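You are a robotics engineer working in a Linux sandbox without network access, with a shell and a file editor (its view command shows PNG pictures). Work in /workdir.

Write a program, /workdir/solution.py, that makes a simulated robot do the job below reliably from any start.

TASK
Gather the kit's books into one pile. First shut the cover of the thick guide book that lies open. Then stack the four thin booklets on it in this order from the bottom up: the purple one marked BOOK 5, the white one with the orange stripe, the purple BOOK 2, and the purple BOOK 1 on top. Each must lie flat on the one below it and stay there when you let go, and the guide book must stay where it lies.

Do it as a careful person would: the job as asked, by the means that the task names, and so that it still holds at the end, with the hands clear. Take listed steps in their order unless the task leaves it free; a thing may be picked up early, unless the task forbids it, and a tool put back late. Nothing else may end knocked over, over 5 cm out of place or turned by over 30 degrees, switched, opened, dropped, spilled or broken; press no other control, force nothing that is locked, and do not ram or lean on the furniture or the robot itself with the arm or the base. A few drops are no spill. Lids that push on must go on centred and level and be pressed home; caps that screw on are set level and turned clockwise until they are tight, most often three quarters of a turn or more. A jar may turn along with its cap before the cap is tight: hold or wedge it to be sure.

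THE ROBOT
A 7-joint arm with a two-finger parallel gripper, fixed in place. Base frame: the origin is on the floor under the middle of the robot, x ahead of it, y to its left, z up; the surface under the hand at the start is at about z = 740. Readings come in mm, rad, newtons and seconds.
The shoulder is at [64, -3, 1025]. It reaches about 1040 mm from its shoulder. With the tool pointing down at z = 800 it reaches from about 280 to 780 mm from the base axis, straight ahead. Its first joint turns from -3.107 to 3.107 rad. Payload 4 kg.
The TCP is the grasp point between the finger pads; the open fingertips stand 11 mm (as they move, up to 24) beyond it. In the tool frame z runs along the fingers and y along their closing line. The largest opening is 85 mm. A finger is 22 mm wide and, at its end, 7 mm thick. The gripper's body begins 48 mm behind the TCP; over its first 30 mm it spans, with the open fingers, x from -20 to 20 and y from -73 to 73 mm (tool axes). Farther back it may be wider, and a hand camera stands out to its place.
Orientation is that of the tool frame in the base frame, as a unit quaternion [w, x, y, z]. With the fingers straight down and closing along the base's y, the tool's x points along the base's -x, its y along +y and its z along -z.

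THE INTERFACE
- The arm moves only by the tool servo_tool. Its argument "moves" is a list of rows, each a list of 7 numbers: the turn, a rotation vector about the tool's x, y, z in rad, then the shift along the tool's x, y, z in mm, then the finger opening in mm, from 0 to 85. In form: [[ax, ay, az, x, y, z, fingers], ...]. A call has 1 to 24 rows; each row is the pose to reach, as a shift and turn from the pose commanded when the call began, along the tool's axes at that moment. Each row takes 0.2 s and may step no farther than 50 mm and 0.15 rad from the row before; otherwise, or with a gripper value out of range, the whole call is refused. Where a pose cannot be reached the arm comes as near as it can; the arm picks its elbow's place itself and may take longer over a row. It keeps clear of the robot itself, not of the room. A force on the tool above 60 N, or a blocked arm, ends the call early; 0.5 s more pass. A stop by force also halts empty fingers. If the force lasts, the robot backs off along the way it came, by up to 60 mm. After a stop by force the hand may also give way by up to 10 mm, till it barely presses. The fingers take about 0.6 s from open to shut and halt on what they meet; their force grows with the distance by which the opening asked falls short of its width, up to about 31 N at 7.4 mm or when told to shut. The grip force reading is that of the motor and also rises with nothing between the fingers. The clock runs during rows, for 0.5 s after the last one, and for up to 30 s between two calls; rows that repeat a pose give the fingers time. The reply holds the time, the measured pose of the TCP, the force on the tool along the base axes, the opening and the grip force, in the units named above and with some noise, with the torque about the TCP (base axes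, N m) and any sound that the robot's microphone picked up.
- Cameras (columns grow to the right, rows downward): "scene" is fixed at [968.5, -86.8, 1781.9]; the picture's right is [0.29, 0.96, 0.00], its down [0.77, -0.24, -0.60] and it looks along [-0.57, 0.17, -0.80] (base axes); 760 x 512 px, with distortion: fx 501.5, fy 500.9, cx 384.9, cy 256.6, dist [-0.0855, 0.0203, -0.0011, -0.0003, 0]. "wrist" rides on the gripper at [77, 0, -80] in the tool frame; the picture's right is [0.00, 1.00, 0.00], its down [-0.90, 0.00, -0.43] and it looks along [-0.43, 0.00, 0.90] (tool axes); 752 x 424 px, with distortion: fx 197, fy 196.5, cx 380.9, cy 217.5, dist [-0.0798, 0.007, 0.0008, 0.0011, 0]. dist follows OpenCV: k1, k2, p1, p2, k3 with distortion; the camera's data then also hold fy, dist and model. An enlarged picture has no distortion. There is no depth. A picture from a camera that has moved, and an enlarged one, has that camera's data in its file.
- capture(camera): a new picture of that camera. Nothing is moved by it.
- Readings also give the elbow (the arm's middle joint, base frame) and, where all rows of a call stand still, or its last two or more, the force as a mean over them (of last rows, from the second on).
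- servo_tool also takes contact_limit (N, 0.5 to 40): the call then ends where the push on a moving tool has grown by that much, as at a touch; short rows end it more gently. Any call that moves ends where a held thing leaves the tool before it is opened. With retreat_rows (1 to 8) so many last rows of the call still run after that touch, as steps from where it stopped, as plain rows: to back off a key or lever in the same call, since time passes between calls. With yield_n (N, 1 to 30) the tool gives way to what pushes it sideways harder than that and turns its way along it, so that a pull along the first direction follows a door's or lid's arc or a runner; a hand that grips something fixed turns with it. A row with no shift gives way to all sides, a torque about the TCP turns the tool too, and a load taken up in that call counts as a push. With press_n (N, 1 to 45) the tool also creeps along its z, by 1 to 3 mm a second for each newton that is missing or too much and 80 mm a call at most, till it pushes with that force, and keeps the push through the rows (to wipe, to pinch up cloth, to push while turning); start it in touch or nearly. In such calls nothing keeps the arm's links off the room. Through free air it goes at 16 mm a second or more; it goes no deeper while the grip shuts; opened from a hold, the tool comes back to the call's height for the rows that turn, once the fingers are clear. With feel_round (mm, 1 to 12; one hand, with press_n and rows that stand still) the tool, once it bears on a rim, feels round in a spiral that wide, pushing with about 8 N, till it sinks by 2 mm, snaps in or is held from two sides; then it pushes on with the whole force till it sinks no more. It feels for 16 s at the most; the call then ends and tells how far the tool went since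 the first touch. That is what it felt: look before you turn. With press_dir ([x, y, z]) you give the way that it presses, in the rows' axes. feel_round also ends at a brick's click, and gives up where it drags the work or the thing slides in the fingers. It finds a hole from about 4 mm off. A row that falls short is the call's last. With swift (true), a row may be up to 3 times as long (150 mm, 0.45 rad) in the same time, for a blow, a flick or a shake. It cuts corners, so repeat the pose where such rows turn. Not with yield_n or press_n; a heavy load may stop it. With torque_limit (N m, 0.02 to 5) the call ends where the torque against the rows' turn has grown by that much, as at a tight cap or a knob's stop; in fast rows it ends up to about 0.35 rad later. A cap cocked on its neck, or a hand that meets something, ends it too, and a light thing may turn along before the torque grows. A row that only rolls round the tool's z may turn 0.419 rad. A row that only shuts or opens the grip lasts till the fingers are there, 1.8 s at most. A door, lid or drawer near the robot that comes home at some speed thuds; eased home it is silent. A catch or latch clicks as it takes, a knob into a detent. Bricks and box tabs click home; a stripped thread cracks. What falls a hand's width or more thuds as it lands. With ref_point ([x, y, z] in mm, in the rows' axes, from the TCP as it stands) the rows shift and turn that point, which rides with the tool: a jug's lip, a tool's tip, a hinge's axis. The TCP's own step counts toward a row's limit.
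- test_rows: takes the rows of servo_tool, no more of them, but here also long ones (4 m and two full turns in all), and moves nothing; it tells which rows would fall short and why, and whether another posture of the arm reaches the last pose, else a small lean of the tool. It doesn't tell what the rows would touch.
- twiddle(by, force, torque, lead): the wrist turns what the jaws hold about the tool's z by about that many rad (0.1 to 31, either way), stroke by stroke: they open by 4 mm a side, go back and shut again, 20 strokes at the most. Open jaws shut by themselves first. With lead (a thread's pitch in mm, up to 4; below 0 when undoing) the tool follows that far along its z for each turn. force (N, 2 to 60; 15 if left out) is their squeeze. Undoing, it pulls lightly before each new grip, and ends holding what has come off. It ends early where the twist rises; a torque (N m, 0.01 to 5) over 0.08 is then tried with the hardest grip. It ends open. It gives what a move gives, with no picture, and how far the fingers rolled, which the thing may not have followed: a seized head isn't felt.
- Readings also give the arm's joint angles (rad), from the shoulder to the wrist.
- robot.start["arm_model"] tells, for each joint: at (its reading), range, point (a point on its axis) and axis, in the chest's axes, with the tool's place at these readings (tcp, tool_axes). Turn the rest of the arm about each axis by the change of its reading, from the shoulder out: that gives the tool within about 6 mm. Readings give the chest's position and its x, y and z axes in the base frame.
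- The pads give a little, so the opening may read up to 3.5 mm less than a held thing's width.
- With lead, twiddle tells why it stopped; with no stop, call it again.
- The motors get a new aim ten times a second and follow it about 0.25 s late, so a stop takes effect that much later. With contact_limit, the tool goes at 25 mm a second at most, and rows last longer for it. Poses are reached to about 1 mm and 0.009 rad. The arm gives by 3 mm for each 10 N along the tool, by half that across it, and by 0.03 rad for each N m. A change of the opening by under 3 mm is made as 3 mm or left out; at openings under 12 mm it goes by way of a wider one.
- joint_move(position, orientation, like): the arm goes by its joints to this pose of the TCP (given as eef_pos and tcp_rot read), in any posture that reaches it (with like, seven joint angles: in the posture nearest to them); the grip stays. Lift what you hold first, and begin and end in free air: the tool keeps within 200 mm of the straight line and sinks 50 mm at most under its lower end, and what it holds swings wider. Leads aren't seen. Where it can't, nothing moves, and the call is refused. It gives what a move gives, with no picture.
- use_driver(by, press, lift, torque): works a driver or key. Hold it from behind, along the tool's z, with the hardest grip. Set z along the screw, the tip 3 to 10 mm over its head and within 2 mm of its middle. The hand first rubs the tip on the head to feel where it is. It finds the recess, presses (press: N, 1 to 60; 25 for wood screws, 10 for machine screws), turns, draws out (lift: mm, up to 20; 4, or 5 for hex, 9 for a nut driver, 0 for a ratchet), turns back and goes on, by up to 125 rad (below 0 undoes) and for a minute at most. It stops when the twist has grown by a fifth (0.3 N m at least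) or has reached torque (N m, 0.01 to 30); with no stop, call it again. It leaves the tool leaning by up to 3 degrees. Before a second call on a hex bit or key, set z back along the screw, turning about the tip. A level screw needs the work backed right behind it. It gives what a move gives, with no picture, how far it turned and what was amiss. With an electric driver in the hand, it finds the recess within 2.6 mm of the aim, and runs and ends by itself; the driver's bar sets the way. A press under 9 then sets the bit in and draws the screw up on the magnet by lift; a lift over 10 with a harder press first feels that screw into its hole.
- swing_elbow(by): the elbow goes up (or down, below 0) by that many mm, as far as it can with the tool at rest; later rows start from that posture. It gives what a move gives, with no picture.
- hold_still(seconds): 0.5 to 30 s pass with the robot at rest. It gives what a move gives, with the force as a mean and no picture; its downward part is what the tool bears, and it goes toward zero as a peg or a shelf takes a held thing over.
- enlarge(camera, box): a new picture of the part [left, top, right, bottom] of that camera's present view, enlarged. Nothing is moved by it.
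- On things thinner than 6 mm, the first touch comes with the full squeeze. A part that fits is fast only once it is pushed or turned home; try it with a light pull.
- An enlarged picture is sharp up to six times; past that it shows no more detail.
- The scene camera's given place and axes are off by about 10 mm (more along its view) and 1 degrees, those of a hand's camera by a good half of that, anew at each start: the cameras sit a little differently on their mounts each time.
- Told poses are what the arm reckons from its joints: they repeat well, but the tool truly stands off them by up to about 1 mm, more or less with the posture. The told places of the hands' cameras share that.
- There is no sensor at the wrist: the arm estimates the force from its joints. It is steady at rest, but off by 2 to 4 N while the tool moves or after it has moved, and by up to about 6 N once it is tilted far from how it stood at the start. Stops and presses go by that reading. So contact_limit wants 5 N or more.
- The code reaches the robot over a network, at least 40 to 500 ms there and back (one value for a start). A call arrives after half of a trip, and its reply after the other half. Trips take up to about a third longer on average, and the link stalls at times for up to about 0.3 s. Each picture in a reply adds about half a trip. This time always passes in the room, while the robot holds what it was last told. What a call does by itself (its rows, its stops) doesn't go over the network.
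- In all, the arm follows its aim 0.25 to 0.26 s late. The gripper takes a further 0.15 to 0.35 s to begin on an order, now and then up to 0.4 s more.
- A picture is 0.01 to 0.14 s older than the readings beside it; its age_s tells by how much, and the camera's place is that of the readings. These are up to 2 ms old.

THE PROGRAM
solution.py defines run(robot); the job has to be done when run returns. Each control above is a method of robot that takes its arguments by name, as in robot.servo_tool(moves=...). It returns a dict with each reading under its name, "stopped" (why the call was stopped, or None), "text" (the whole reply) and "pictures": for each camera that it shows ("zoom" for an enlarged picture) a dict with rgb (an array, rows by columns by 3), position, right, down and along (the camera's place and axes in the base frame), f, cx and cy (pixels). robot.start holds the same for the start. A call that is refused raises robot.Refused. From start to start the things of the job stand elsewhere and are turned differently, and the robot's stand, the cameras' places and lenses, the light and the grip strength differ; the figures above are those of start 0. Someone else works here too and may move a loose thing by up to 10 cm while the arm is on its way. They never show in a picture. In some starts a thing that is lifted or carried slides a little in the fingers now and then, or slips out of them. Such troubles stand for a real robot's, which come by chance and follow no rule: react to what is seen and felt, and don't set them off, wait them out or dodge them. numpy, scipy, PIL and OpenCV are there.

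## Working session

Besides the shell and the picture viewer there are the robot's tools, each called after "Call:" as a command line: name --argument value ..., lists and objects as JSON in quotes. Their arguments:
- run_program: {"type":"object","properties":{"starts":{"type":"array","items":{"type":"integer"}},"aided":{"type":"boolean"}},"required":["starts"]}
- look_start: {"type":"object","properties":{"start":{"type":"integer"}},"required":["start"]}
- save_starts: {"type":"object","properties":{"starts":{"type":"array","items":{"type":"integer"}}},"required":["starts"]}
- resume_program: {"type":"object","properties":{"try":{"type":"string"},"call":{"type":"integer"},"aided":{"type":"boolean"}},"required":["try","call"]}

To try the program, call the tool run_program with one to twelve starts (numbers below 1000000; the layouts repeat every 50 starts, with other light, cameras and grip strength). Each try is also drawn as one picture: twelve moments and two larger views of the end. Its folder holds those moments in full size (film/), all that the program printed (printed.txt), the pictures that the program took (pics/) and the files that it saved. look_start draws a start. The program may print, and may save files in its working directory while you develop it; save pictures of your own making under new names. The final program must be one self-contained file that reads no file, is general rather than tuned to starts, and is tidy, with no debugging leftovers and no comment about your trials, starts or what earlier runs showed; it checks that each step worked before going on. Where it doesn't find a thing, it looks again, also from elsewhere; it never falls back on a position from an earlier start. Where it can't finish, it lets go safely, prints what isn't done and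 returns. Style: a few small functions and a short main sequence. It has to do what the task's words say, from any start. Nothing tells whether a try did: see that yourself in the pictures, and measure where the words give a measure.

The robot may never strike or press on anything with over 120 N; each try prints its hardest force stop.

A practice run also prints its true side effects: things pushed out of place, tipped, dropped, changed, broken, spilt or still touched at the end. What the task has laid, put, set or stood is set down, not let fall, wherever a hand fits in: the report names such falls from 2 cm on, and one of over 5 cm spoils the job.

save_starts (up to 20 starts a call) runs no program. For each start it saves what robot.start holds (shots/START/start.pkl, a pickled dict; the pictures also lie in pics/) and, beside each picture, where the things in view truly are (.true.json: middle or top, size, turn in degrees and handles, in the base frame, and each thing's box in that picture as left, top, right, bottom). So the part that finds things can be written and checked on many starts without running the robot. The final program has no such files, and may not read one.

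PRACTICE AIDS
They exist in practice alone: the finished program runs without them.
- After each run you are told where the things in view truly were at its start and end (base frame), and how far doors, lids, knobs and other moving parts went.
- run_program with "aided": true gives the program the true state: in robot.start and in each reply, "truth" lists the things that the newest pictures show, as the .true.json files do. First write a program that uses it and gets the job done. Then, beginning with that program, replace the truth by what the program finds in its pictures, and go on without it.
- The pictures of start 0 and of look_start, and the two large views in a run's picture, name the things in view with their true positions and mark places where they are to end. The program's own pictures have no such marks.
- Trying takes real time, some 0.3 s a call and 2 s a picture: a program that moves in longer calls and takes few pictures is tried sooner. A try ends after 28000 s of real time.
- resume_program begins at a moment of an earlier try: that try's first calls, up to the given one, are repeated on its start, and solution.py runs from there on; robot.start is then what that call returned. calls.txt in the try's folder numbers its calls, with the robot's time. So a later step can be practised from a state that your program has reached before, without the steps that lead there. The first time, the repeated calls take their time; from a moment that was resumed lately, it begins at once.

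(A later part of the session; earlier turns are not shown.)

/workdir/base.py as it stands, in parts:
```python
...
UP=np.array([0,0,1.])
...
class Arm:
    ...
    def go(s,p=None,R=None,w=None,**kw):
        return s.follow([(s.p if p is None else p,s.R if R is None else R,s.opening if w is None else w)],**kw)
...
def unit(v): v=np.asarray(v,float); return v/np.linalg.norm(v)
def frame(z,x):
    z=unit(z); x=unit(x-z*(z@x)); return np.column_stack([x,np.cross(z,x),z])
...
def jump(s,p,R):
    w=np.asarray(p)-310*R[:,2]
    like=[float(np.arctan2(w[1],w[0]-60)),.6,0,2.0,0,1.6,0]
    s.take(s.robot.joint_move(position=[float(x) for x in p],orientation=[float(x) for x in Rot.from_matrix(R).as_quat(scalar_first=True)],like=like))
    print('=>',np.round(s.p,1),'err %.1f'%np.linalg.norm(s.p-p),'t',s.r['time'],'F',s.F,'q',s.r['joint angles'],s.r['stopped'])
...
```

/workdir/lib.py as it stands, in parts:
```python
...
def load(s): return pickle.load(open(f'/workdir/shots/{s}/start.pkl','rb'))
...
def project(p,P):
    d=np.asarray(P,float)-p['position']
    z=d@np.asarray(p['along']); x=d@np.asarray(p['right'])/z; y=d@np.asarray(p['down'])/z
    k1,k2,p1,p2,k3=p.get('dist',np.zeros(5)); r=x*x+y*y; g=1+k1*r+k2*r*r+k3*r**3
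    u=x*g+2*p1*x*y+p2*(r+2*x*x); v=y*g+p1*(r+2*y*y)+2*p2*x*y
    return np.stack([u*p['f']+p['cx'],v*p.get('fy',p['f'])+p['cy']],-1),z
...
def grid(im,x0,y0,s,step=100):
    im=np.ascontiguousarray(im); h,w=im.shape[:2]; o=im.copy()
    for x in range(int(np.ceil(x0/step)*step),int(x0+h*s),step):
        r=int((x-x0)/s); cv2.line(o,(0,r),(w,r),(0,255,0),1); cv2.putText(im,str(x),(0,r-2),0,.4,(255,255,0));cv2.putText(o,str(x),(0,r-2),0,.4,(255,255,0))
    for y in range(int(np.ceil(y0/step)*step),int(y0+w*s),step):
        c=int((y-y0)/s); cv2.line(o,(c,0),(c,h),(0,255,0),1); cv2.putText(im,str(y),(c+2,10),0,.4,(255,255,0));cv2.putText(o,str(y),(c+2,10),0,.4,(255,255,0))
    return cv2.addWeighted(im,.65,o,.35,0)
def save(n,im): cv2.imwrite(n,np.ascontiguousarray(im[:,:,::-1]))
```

Call:
run_program --starts '[15]' --aided true

```text
start 15: the program ran to its end; ended at 98 s after 72 calls; force stops 0; side effects: none; picture: runs/008_start15/film.png
truly, at the start (base frame, mm): guide book cover middle [450.0, -480.0, 772.0], turned to 175.0 degrees (shut 0.0, open 175.0); plan booklet middle [426.0, 8.0, 743.0], turned 90.0 degrees; assembly guide book middle [450.0, -270.0, 751.0], turned 90.0 degrees; plan booklet middle [440.0, 290.0, 743.0], turned -90.0 degrees; plan booklet middle [440.0, 480.0, 743.0], turned -90.0 degrees; plan booklet middle [440.0, 670.0, 743.0], turned -90.0 degrees
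truly, at the end (base frame, mm): guide book cover middle [446.0, -475.0, 772.0], turned to 175.0 degrees (shut 0.0, open 175.0); plan booklet middle [422.0, 19.0, 743.0], turned 91.0 degrees; assembly guide book middle [456.0, -265.0, 751.0], turned 87.0 degrees; plan booklet middle [440.0, 290.0, 743.0], turned -90.0 degrees; plan booklet middle [440.0, 480.0, 743.0], turned -90.0 degrees; plan booklet middle [440.0, 670.0, 743.0], turned -90.0 degrees; finished parts tray middle [670.0, -140.0, 754.0], turned -90.0 degrees; sponge middle [665.0, 15.0, 756.0]; short steel rod middle [616.0, 175.0, 745.0], turned -55.0 degrees; short steel rod middle [637.0, 161.0, 745.0], turned 162.0 degrees
truly, parts that move: guide book cover turns from 0 (shut) to 175 (open) degrees: 175 at the start, 175 to 175 on the way, 175 at the end; plate cleaner spray trigger turns from 0 (shut) to 20 (open) degrees: -0 at the start, -0 to -0 on the way, -0 at the end
ang 0.004 F [ 2.  -0.2  3.5] w 0.0 15.0 q [-0.091, 0.611, -0.178, 2.169, 0.29, 0.377, -0.326] None
-> [409.7  14.2 775. ] err 3.5 ang 0.004 F [1.1 0.4 0.3] w 0.0 20.6 q [-0.098, 0.597, -0.187, 2.168, 0.283, 0.398, -0.319] None
-> [409.9  13.9 875.7] err 0.8 ang 0.005 F [ 0.8  0.9 -0.5] w 85.2 0.2 q [-0.197, 0.367, -0.3, 2.065, 0.162, 0.731, -0.204] None
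   BOOK [414.0, 15.0, 743.0] 91.0 0 [740.0, 746.0]
   nominal [ 0.04  0.34  2.07 -0.    0.72  0.04] [-1.42  1.02  2.18  0.81  1.31  1.8 ]
-> [292.3 -97.2 861.9] err 0.4 ang 0.005 F [0.7 1.3 2.5] w 85.2 0.0 q [-1.115, 1.073, 0.419, 2.185, -0.909, 1.595, -1.559] None
-> [292.6 -96.6 761.2] err 0.7 ang 0.008 F [1.1 0.  3. ] w 85.2 0.1 q [-1.136, 1.346, 0.356, 2.053, -1.007, 1.52, -1.454] None
-> [326.9 -53.9 762.2] err 0.5 ang 0.012 F [0.8 1.3 1.2] w 85.2 0.0 q [-1.052, 1.344, 0.286, 2.166, -1.141, 1.438, -1.391] None
   BOOK [414.0, 15.0, 743.0] 91.0 0 [740.0, 746.0]
-> [330.7 -54.8 815. ] err 0.8 ang 0.003 F [ 0.9 -0.6 -0.4] w 85.2 0.3 q [-1.042, 1.199, 0.3, 2.232, -1.087, 1.464, -1.466] None
   BOOK [417.0, 15.0, 764.0] 91.0 10 [740.0, 788.0]
-> [320.2 -65.5 823.8] err 0.7 ang 0.003 F [ 2.6 -0.8  0.4] w 5.9 2.0 q [-1.068, 1.173, 0.326, 2.225, -1.042, 1.487, -1.482] None
   BOOK [426.0, 16.0, 785.0] 91.0 20 [740.0, 830.0]
-> [320.5 -64.4 823.5] err 1.2 ang 0.002 F [ 2.  -0.9  1.4] w 5.6 23.7 q [-1.066, 1.175, 0.325, 2.227, -1.044, 1.484, -1.48] None
   BOOK [426.0, 17.0, 785.0] 91.0 20 [740.0, 830.0]
-> [320.5 -65.3 863.7] err 0.9 ang 0.005 F [2.  0.2 0.7] w 5.6 23.7 q [-1.056, 1.058, 0.353, 2.267, -1.004, 1.524, -1.546] None
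   BOOK [426.0, 16.0, 824.0] 91.0 20 [777.0, 870.0]
   BOOK [426.0, 16.0, 823.0] 91.0 20 [777.0, 870.0]
-> [320.6 -63.9 823.7] err 0.5 ang 0.006 F [1.6 0.4 1.7] w 5.6 24.0 q [-1.066, 1.18, 0.326, 2.225, -1.044, 1.491, -1.477] None
   BOOK [426.0, 18.0, 785.0] 91.0 20 [740.0, 830.0]
-> [321.9 -64.8 825.7] err 0.7 ang 0.005 F [0.9 0.4 0.8] w 30.1 0.3 q [-1.058, 1.166, 0.332, 2.227, -1.047, 1.491, -1.492] None
   BOOK [425.0, 17.0, 780.0] 91.0 17 [740.0, 820.0]
-> [327.3 -53.2 762.4] err 1.1 ang 0.006 F [0.9 3.3 2.9] w 85.2 0.0 q [-1.054, 1.353, 0.279, 2.157, -1.134, 1.442, -1.401] None
   BOOK [422.0, 19.0, 743.0] 91.0 0 [740.0, 746.0]
-> [292.  -98.  762.2] err 1.3 ang 0.007 F [0.9 2.2 0.6] w 85.2 0.1 q [-1.14, 1.337, 0.358, 2.061, -1.012, 1.513, -1.445] None
-> [292.3 -97.9 861.9] err 0.4 ang 0.004 F [ 0.8 -0.3  0.9] w 85.2 0.0 q [-1.119, 1.061, 0.415, 2.19, -0.911, 1.583, -1.557] None
```

```bash
cd /workdir; cat $(ls -d runs/*|tail -1)/printed.txt | cut -c1-170; ls $(ls -d runs/*|tail -1)/pics | grep -v json | grep -v scene
```

```text
   BOOK [426.0, 8.0, 743.0] 90.0 0 [740.0, 746.0]
   nominal [-0.51  0.22  1.26  0.    1.66  2.63] [ 0.02  0.36  2.02 -0.    0.76  0.02]
-> [426.1   8.5 880. ] err 0.5 ang 0.006 F [0.3 1.4 1.4] w 85.2 0.0 q [-0.236, 0.391, -0.339, 2.011, 0.19, 0.77, -0.216] None
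-> [426.1   8.  780.2] err 0.2 ang 0.004 F [-0.5 -0.3  1.8] w 0.0 20.6 q [-0.134, 0.604, -0.218, 2.115, 0.304, 0.449, -0.321] None
   BOOK [426.0, 8.0, 743.0] 90.0 0 [740.0, 746.0]
-> [426.5   7.8 779.3] err 0.9 ang 0.000 F [-0.6 -0.7  1.7] w 0.0 19.8 q [-0.134, 0.606, -0.216, 2.115, 0.305, 0.445, -0.321] None
-> [426.    8.4 769.6] err 9.6 ang 0.003 F [0.1 0.5 2.2] w 0.0 20.1 q [-0.122, 0.63, -0.202, 2.121, 0.312, 0.417, -0.33] stopped in row 4: the force on the tool changed b
-> [412.1   7.3 769.6] err 2.2 ang 0.004 F [2.4 0.8 5.2] w 0.0 15.0 q [-0.124, 0.613, -0.195, 2.169, 0.316, 0.379, -0.332] None
-> [410.4   7.7 775.5] err 2.7 ang 0.004 F [-0.6  0.1  0.2] w 0.0 20.4 q [-0.133, 0.597, -0.208, 2.168, 0.309, 0.401, -0.325] None
-> [410.    7.9 875.8] err 0.5 ang 0.003 F [0.  1.  0.5] w 85.2 0.0 q [-0.234, 0.367, -0.328, 2.068, 0.18, 0.73, -0.208] None
   BOOK [414.0, 7.0, 743.0] 90.0 0 [740.0, 746.0]
   nominal [ 0.03  0.34  2.08 -0.01  0.72  0.03] [-1.42  1.05  2.35  0.89  1.17  1.63]
-> [291.1 -42.8 861.5] err 0.6 ang 0.009 F [1.8 0.1 2.5] w 85.2 0.1 q [-1.136, 1.094, 0.365, 2.361, -0.955, 1.449, -1.415] None
-> [289.8 -42.6 762.1] err 0.8 ang 0.006 F [1.8 0.9 2.8] w 85.2 0.0 q [-1.162, 1.379, 0.291, 2.215, -1.063, 1.372, -1.312] None
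-> [3.257e+02 6.000e-01 7.619e+02] err 1.2 ang 0.009 F [ 0.2 -0.4  3.2] w 85.2 0.0 q [-1.073, 1.405, 0.195, 2.311, -1.237, 1.3, -1.227] None
   BOOK [422.0, 12.0, 743.0] 91.0 0 [740.0, 746.0]
-> [329.3  -1.5 815.4] err 0.9 ang 0.004 F [1.5 0.5 1.1] w 85.2 0.3 q [-1.054, 1.248, 0.216, 2.389, -1.185, 1.332, -1.306] None
   BOOK [428.0, 12.0, 762.0] 91.0 9 [740.0, 785.0]
-> [318.5 -11.8 823.1] err 0.6 ang 0.007 F [1.5 2.  0.3] w 6.8 0.3 q [-1.091, 1.227, 0.248, 2.386, -1.129, 1.349, -1.319] None
   BOOK [437.0, 13.0, 783.0] 91.0 19 [740.0, 825.0]
-> [318.7 -11.6 823.4] err 0.4 ang 0.011 F [1.5 2.  2.1] w 5.9 24.4 q [-1.093, 1.229, 0.246, 2.384, -1.127, 1.349, -1.309] None
   BOOK [437.0, 13.0, 783.0] 91.0 19 [740.0, 827.0]
-> [319.  -11.4 862.9] err 0.6 ang 0.016 F [ 1.6  0.4 -0.7] w 5.6 23.7 q [-1.075, 1.094, 0.278, 2.438, -1.084, 1.379, -1.395] None
   BOOK [436.0, 13.0, 819.0] 91.0 21 [772.0, 866.0]
   BOOK [436.0, 13.0, 819.0] 91.0 21 [771.0, 866.0]
-> [319.5 -11.6 823.7] err 0.9 ang 0.016 F [-0.6  0.4  2.6] w 5.9 24.4 q [-1.096, 1.223, 0.237, 2.388, -1.131, 1.34, -1.312] None
   BOOK [437.0, 12.0, 783.0] 91.0 19 [740.0, 826.0]
-> [320.8 -11.1 825.3] err 1.0 ang 0.007 F [ 1.3 -0.3  0.7] w 30.1 0.4 q [-1.086, 1.211, 0.241, 2.389, -1.133, 1.342, -1.337] None
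   BOOK [436.0, 12.0, 778.0] 91.0 16 [740.0, 817.0]
-> [ 3.256e+02 -4.000e-01  7.620e+02] err 0.4 ang 0.008 F [ 1.7 -0.3  1.9] w 85.2 0.0 q [-1.073, 1.408, 0.194, 2.3, -1.229, 1.309, -1.239] None
   BOOK [432.0, 13.0, 743.0] 91.0 0 [740.0, 746.0]
-> [290.7 -43.1 762.5] err 0.7 ang 0.006 F [1.4 0.5 2.4] w 85.2 0.0 q [-1.154, 1.372, 0.295, 2.217, -1.066, 1.374, -1.316] None
-> [290.6 -42.4 862.8] err 0.8 ang 0.006 F [1.5 1.4 1.7] w 85.2 0.1 q [-1.136, 1.073, 0.358, 2.365, -0.951, 1.435, -1.44] None
   BOOK [432.0, 13.0, 743.0] 91.0 0 [740.0, 746.0]
   nominal [-1.41  1.04  2.35  0.88  1.17  1.64] [0.03 0.38 2.   0.   0.76 0.03]
-> [430.8  13.  879.5] err 1.3 ang 0.009 F [0.3 1.5 0.5] w 85.2 0.0 q [-0.197, 0.396, -0.307, 1.998, 0.178, 0.771, -0.218] None
-> [432.8  13.5 780.6] err 1.1 ang 0.010 F [1.5 1.3 1.6] w 0.0 19.9 q [-0.12, 0.609, -0.211, 2.094, 0.274, 0.459, -0.3] None
   BOOK [432.0, 13.0, 743.0] 91.0 0 [740.0, 746.0]
-> [431.7  12.6 779.4] err 0.8 ang 0.000 F [0.6 0.7 1. ] w 0.0 20.5 q [-0.12, 0.611, -0.208, 2.1, 0.276, 0.45, -0.3] None
-> [431.4  12.1 769.6] err 9.7 ang 0.000 F [ 0.7 -0.7  0.9] w 0.0 14.9 q [-0.112, 0.634, -0.194, 2.105, 0.283, 0.422, -0.305] stopped in row 4: the force on the tool chan
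-> [411.9  14.5 769.7] err 2.4 ang 0.004 F [ 2.  -0.2  3.5] w 0.0 15.0 q [-0.091, 0.611, -0.178, 2.169, 0.29, 0.377, -0.326] None
-> [409.7  14.2 775. ] err 3.5 ang 0.004 F [1.1 0.4 0.3] w 0.0 20.6 q [-0.098, 0.597, -0.187, 2.168, 0.283, 0.398, -0.319] None
-> [409.9  13.9 875.7] err 0.8 ang 0.005 F [ 0.8  0.9 -0.5] w 85.2 0.2 q [-0.197, 0.367, -0.3, 2.065, 0.162, 0.731, -0.204] None
   BOOK [414.0, 15.0, 743.0] 91.0 0 [740.0, 746.0]
   nominal [ 0.04  0.34  2.07 -0.    0.72  0.04] [-1.42  1.02  2.18  0.81  1.31  1.8 ]
-> [292.3 -97.2 861.9] err 0.4 ang 0.005 F [0.7 1.3 2.5] w 85.2 0.0 q [-1.115, 1.073, 0.419, 2.185, -0.909, 1.595, -1.559] None
-> [292.6 -96.6 761.2] err 0.7 ang 0.008 F [1.1 0.  3. ] w 85.2 0.1 q [-1.136, 1.346, 0.356, 2.053, -1.007, 1.52, -1.454] None
-> [326.9 -53.9 762.2] err 0.5 ang 0.012 F [0.8 1.3 1.2] w 85.2 0.0 q [-1.052, 1.344, 0.286, 2.166, -1.141, 1.438, -1.391] None
   BOOK [414.0, 15.0, 743.0] 91.0 0 [740.0, 746.0]
-> [330.7 -54.8 815. ] err 0.8 ang 0.003 F [ 0.9 -0.6 -0.4] w 85.2 0.3 q [-1.042, 1.199, 0.3, 2.232, -1.087, 1.464, -1.466] None
   BOOK [417.0, 15.0, 764.0] 91.0 10 [740.0, 788.0]
-> [320.2 -65.5 823.8] err 0.7 ang 0.003 F [ 2.6 -0.8  0.4] w 5.9 2.0 q [-1.068, 1.173, 0.326, 2.225, -1.042, 1.487, -1.482] None
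   BOOK [426.0, 16.0, 785.0] 91.0 20 [740.0, 830.0]
-> [320.5 -64.4 823.5] err 1.2 ang 0.002 F [ 2.  -0.9  1.4] w 5.6 23.7 q [-1.066, 1.175, 0.325, 2.227, -1.044, 1.484, -1.48] None
   BOOK [426.0, 17.0, 785.0] 91.0 20 [740.0, 830.0]
-> [320.5 -65.3 863.7] err 0.9 ang 0.005 F [2.  0.2 0.7] w 5.6 23.7 q [-1.056, 1.058, 0.353, 2.267, -1.004, 1.524, -1.546] None
   BOOK [426.0, 16.0, 824.0] 91.0 20 [777.0, 870.0]
   BOOK [426.0, 16.0, 823.0] 91.0 20 [777.0, 870.0]
-> [320.6 -63.9 823.7] err 0.5 ang 0.006 F [1.6 0.4 1.7] w 5.6 24.0 q [-1.066, 1.18, 0.326, 2.225, -1.044, 1.491, -1.477] None
   BOOK [426.0, 18.0, 785.0] 91.0 20 [740.0, 830.0]
-> [321.9 -64.8 825.7] err 0.7 ang 0.005 F [0.9 0.4 0.8] w 30.1 0.3 q [-1.058, 1.166, 0.332, 2.227, -1.047, 1.491, -1.492] None
   BOOK [425.0, 17.0, 780.0] 91.0 17 [740.0, 820.0]
-> [327.3 -53.2 762.4] err 1.1 ang 0.006 F [0.9 3.3 2.9] w 85.2 0.0 q [-1.054, 1.353, 0.279, 2.157, -1.134, 1.442, -1.401] None
   BOOK [422.0, 19.0, 743.0] 91.0 0 [740.0, 746.0]
-> [292.  -98.  762.2] err 1.3 ang 0.007 F [0.9 2.2 0.6] w 85.2 0.1 q [-1.14, 1.337, 0.358, 2.061, -1.012, 1.513, -1.445] None
-> [292.3 -97.9 861.9] err 0.4 ang 0.004 F [ 0.8 -0.3  0.9] w 85.2 0.0 q [-1.119, 1.061, 0.415, 2.19, -0.911, 1.583, -1.557] None
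000_wrist.png
029_zoom.png
030_wrist.png
070_zoom.png
071_wrist.png
```

View /workdir/runs/008_start15/pics/070_zoom.png

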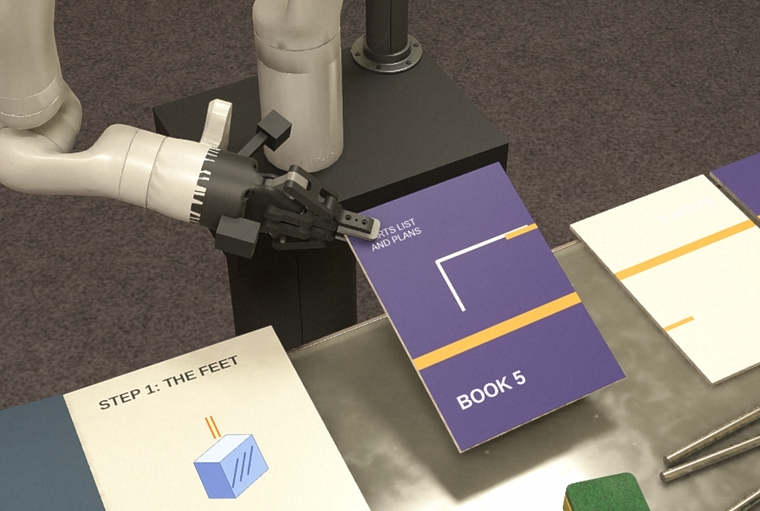

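```bash
cd /workdir; cat > solution.py <<'E'
import sys; sys.path.insert(0,'/workdir')
from base import *
import lib
def run(robot):
    a=Arm(robot)
    sc=robot.start['pictures']['scene']
    p=np.array([520,-100,1000.])
    v=unit(p+UP*90-sc['position'])
    z=unit(-UP-v*(v@-UP)); z=unit(z)
    side=np.cross(z,v)
    out=[]
    for x,w in ((side,85),(-v,85),(-v,6)):
        R=frame(z,x)
        a.jump(p,R,w); a.go(p,R,w)
        uv,d=lib.project(sc,a.p-100*z)
        r=robot.enlarge(camera='scene',box=[int(uv[0]-150),max(0,int(uv[1]-100)),int(uv[0]+150),int(uv[1]+100)])
        out.append((r['pictures']['zoom'],a.p,a.R,w))
    pickle.dump(out,open('hand.pkl','wb'))
E
```

```text
(no output)
```

Call:
run_program --starts '[5]'

```text
start 5: the program ran to its end; ended at 26 s after 11 calls; force stops 0; side effects: none; picture: runs/009_start5/film.png
truly, at the start (base frame, mm): guide book cover middle [450.0, -480.0, 772.0], turned to 175.0 degrees (shut 0.0, open 175.0); plan booklet middle [440.0, -10.0, 743.0], turned -90.0 degrees; assembly guide book middle [450.0, -270.0, 751.0], turned 90.0 degrees; plan booklet middle [469.0, 245.0, 743.0], turned 2.0 degrees; plan booklet middle [440.0, 480.0, 743.0], turned -90.0 degrees; plan booklet middle [440.0, 670.0, 743.0], turned -90.0 degrees; sponge middle [665.0, 15.0, 756.0]; finished parts tray middle [670.0, -140.0, 754.0], turned -90.0 degrees; plate cleaner spray trigger middle [800.0, -190.0, 920.0], turned to -0.0 degrees (shut 0.0, open 20.0)
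truly, at the end (base frame, mm): guide book cover middle [450.0, -480.0, 772.0], turned to 175.0 degrees (shut 0.0, open 175.0); plan booklet middle [440.0, -10.0, 743.0], turned -90.0 degrees; assembly guide book middle [450.0, -270.0, 751.0], turned 90.0 degrees; plan booklet middle [469.0, 245.0, 743.0], turned 2.0 degrees; plan booklet middle [440.0, 480.0, 743.0], turned -90.0 degrees; plan booklet middle [440.0, 670.0, 743.0], turned -90.0 degrees; finished parts tray middle [670.0, -140.0, 754.0], turned -90.0 degrees; plate cleaner spray trigger middle [800.0, -190.0, 920.0], turned to -0.0 degrees (shut 0.0, open 20.0); sponge middle [665.0, 15.0, 756.0]; long screw tray middle [775.0, -90.0, 750.0], turned -86.0 degrees; felt glue dauber middle [795.0, -10.0, 774.0], turned -90.0 degrees; plate cleaner spray middle [830.0, -185.0, 852.0], turned 10.0 degrees; short steel rod middle [637.0, 161.0, 745.0], turned 162.0 degrees; short steel rod middle [616.0, 175.0, 745.0], turned -55.0 degrees; bed glue tin middle [775.0, 70.0, 747.0], turned -90.0 degrees; clamp thumb screw middle [750.0, 178.0, 798.0], turned -90.0 degrees
truly, parts that move: guide book cover turns from 0 (shut) to 175 (open) degrees: 175 at the start, 175 to 175 on the way, 175 at the end; plate cleaner spray trigger turns from 0 (shut) to 20 (open) degrees: -0 at the start, -0 to -0 on the way, -0 at the end
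   nominal [-0.21  0.13  1.6  -0.    1.41  2.93] [-0.24  0.13  2.03  0.08  0.46 -1.7 ]
-> [ 520.  -100.3  999.6] err 0.5 ang 0.005 F [-0.3  2.3  1.6] w 85.2 0.1 q [0.311, 0.136, 0.628, 2.049, -0.323, 0.478, 1.95] None
-> [ 519.9 -100.  1000. ] err 0.1 ang 0.003 F [0.3 1.5 1.5] w 85.2 0.1 q [0.312, 0.134, 0.63, 2.049, -0.321, 0.478, 1.946] None
   nominal [-0.24  0.13  2.03  0.09  0.46 -1.71] [-0.24  0.13  2.03  0.08  0.46 -0.13]
-> [ 520.3  -99.3 1000.8] err 1.1 ang 0.004 F [-1.   1.  -1.5] w 85.2 0.1 q [0.611, 0.168, 0.979, 2.053, -0.45, 0.51, 0.494] None
-> [ 520.3 -100.3  999.5] err 0.7 ang 0.006 F [0.  1.7 2.1] w 85.2 0.1 q [0.606, 0.169, 0.976, 2.054, -0.456, 0.506, 0.504] None
   nominal [-0.23  0.13  2.03  0.06  0.46 -0.11] [-0.24  0.13  2.03  0.08  0.46 -0.13]
-> [ 519.5 -100.  1000.5] err 0.7 ang 0.008 F [0.5 0.4 0.1] w 6.4 0.0 q [0.586, 0.164, 0.963, 2.054, -0.473, 0.511, 0.527] None
-> [ 519.6 -100.2  999.7] err 0.5 ang 0.006 F [0.5 1.9 1.6] w 6.4 0.2 q [0.597, 0.168, 0.967, 2.058, -0.461, 0.504, 0.517] None
```

```bash
cd /workdir; f=$(find . -name hand.pkl | head -1); echo $f; python3 -c "
from lib import *
H=pickle.load(open('$f','rb'))
ims=[]
for i,(pic,p,R,w) in enumerate(H):
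    lat=R[:,0] if i==0 else R[:,1]
    Z,L=np.meshgrid(np.arange(-260,50,.5),np.arange(-120,120,.5),indexing='ij')
    uv,_=project(pic,p+Z[...,None]*R[:,2]+L[...,None]*lat)
    im=cv2.remap(pic['rgb'],uv[...,0].astype('f4'),uv[...,1].astype('f4'),cv2.INTER_CUBIC)
    im=(255*(im/255.)**.6).astype('u1')
    ims.append(grid(im,-260,-120,.5,20))
save('my/t.png',np.hstack(ims))
"
```

```text
./runs/009_start5/hand.pkl
```

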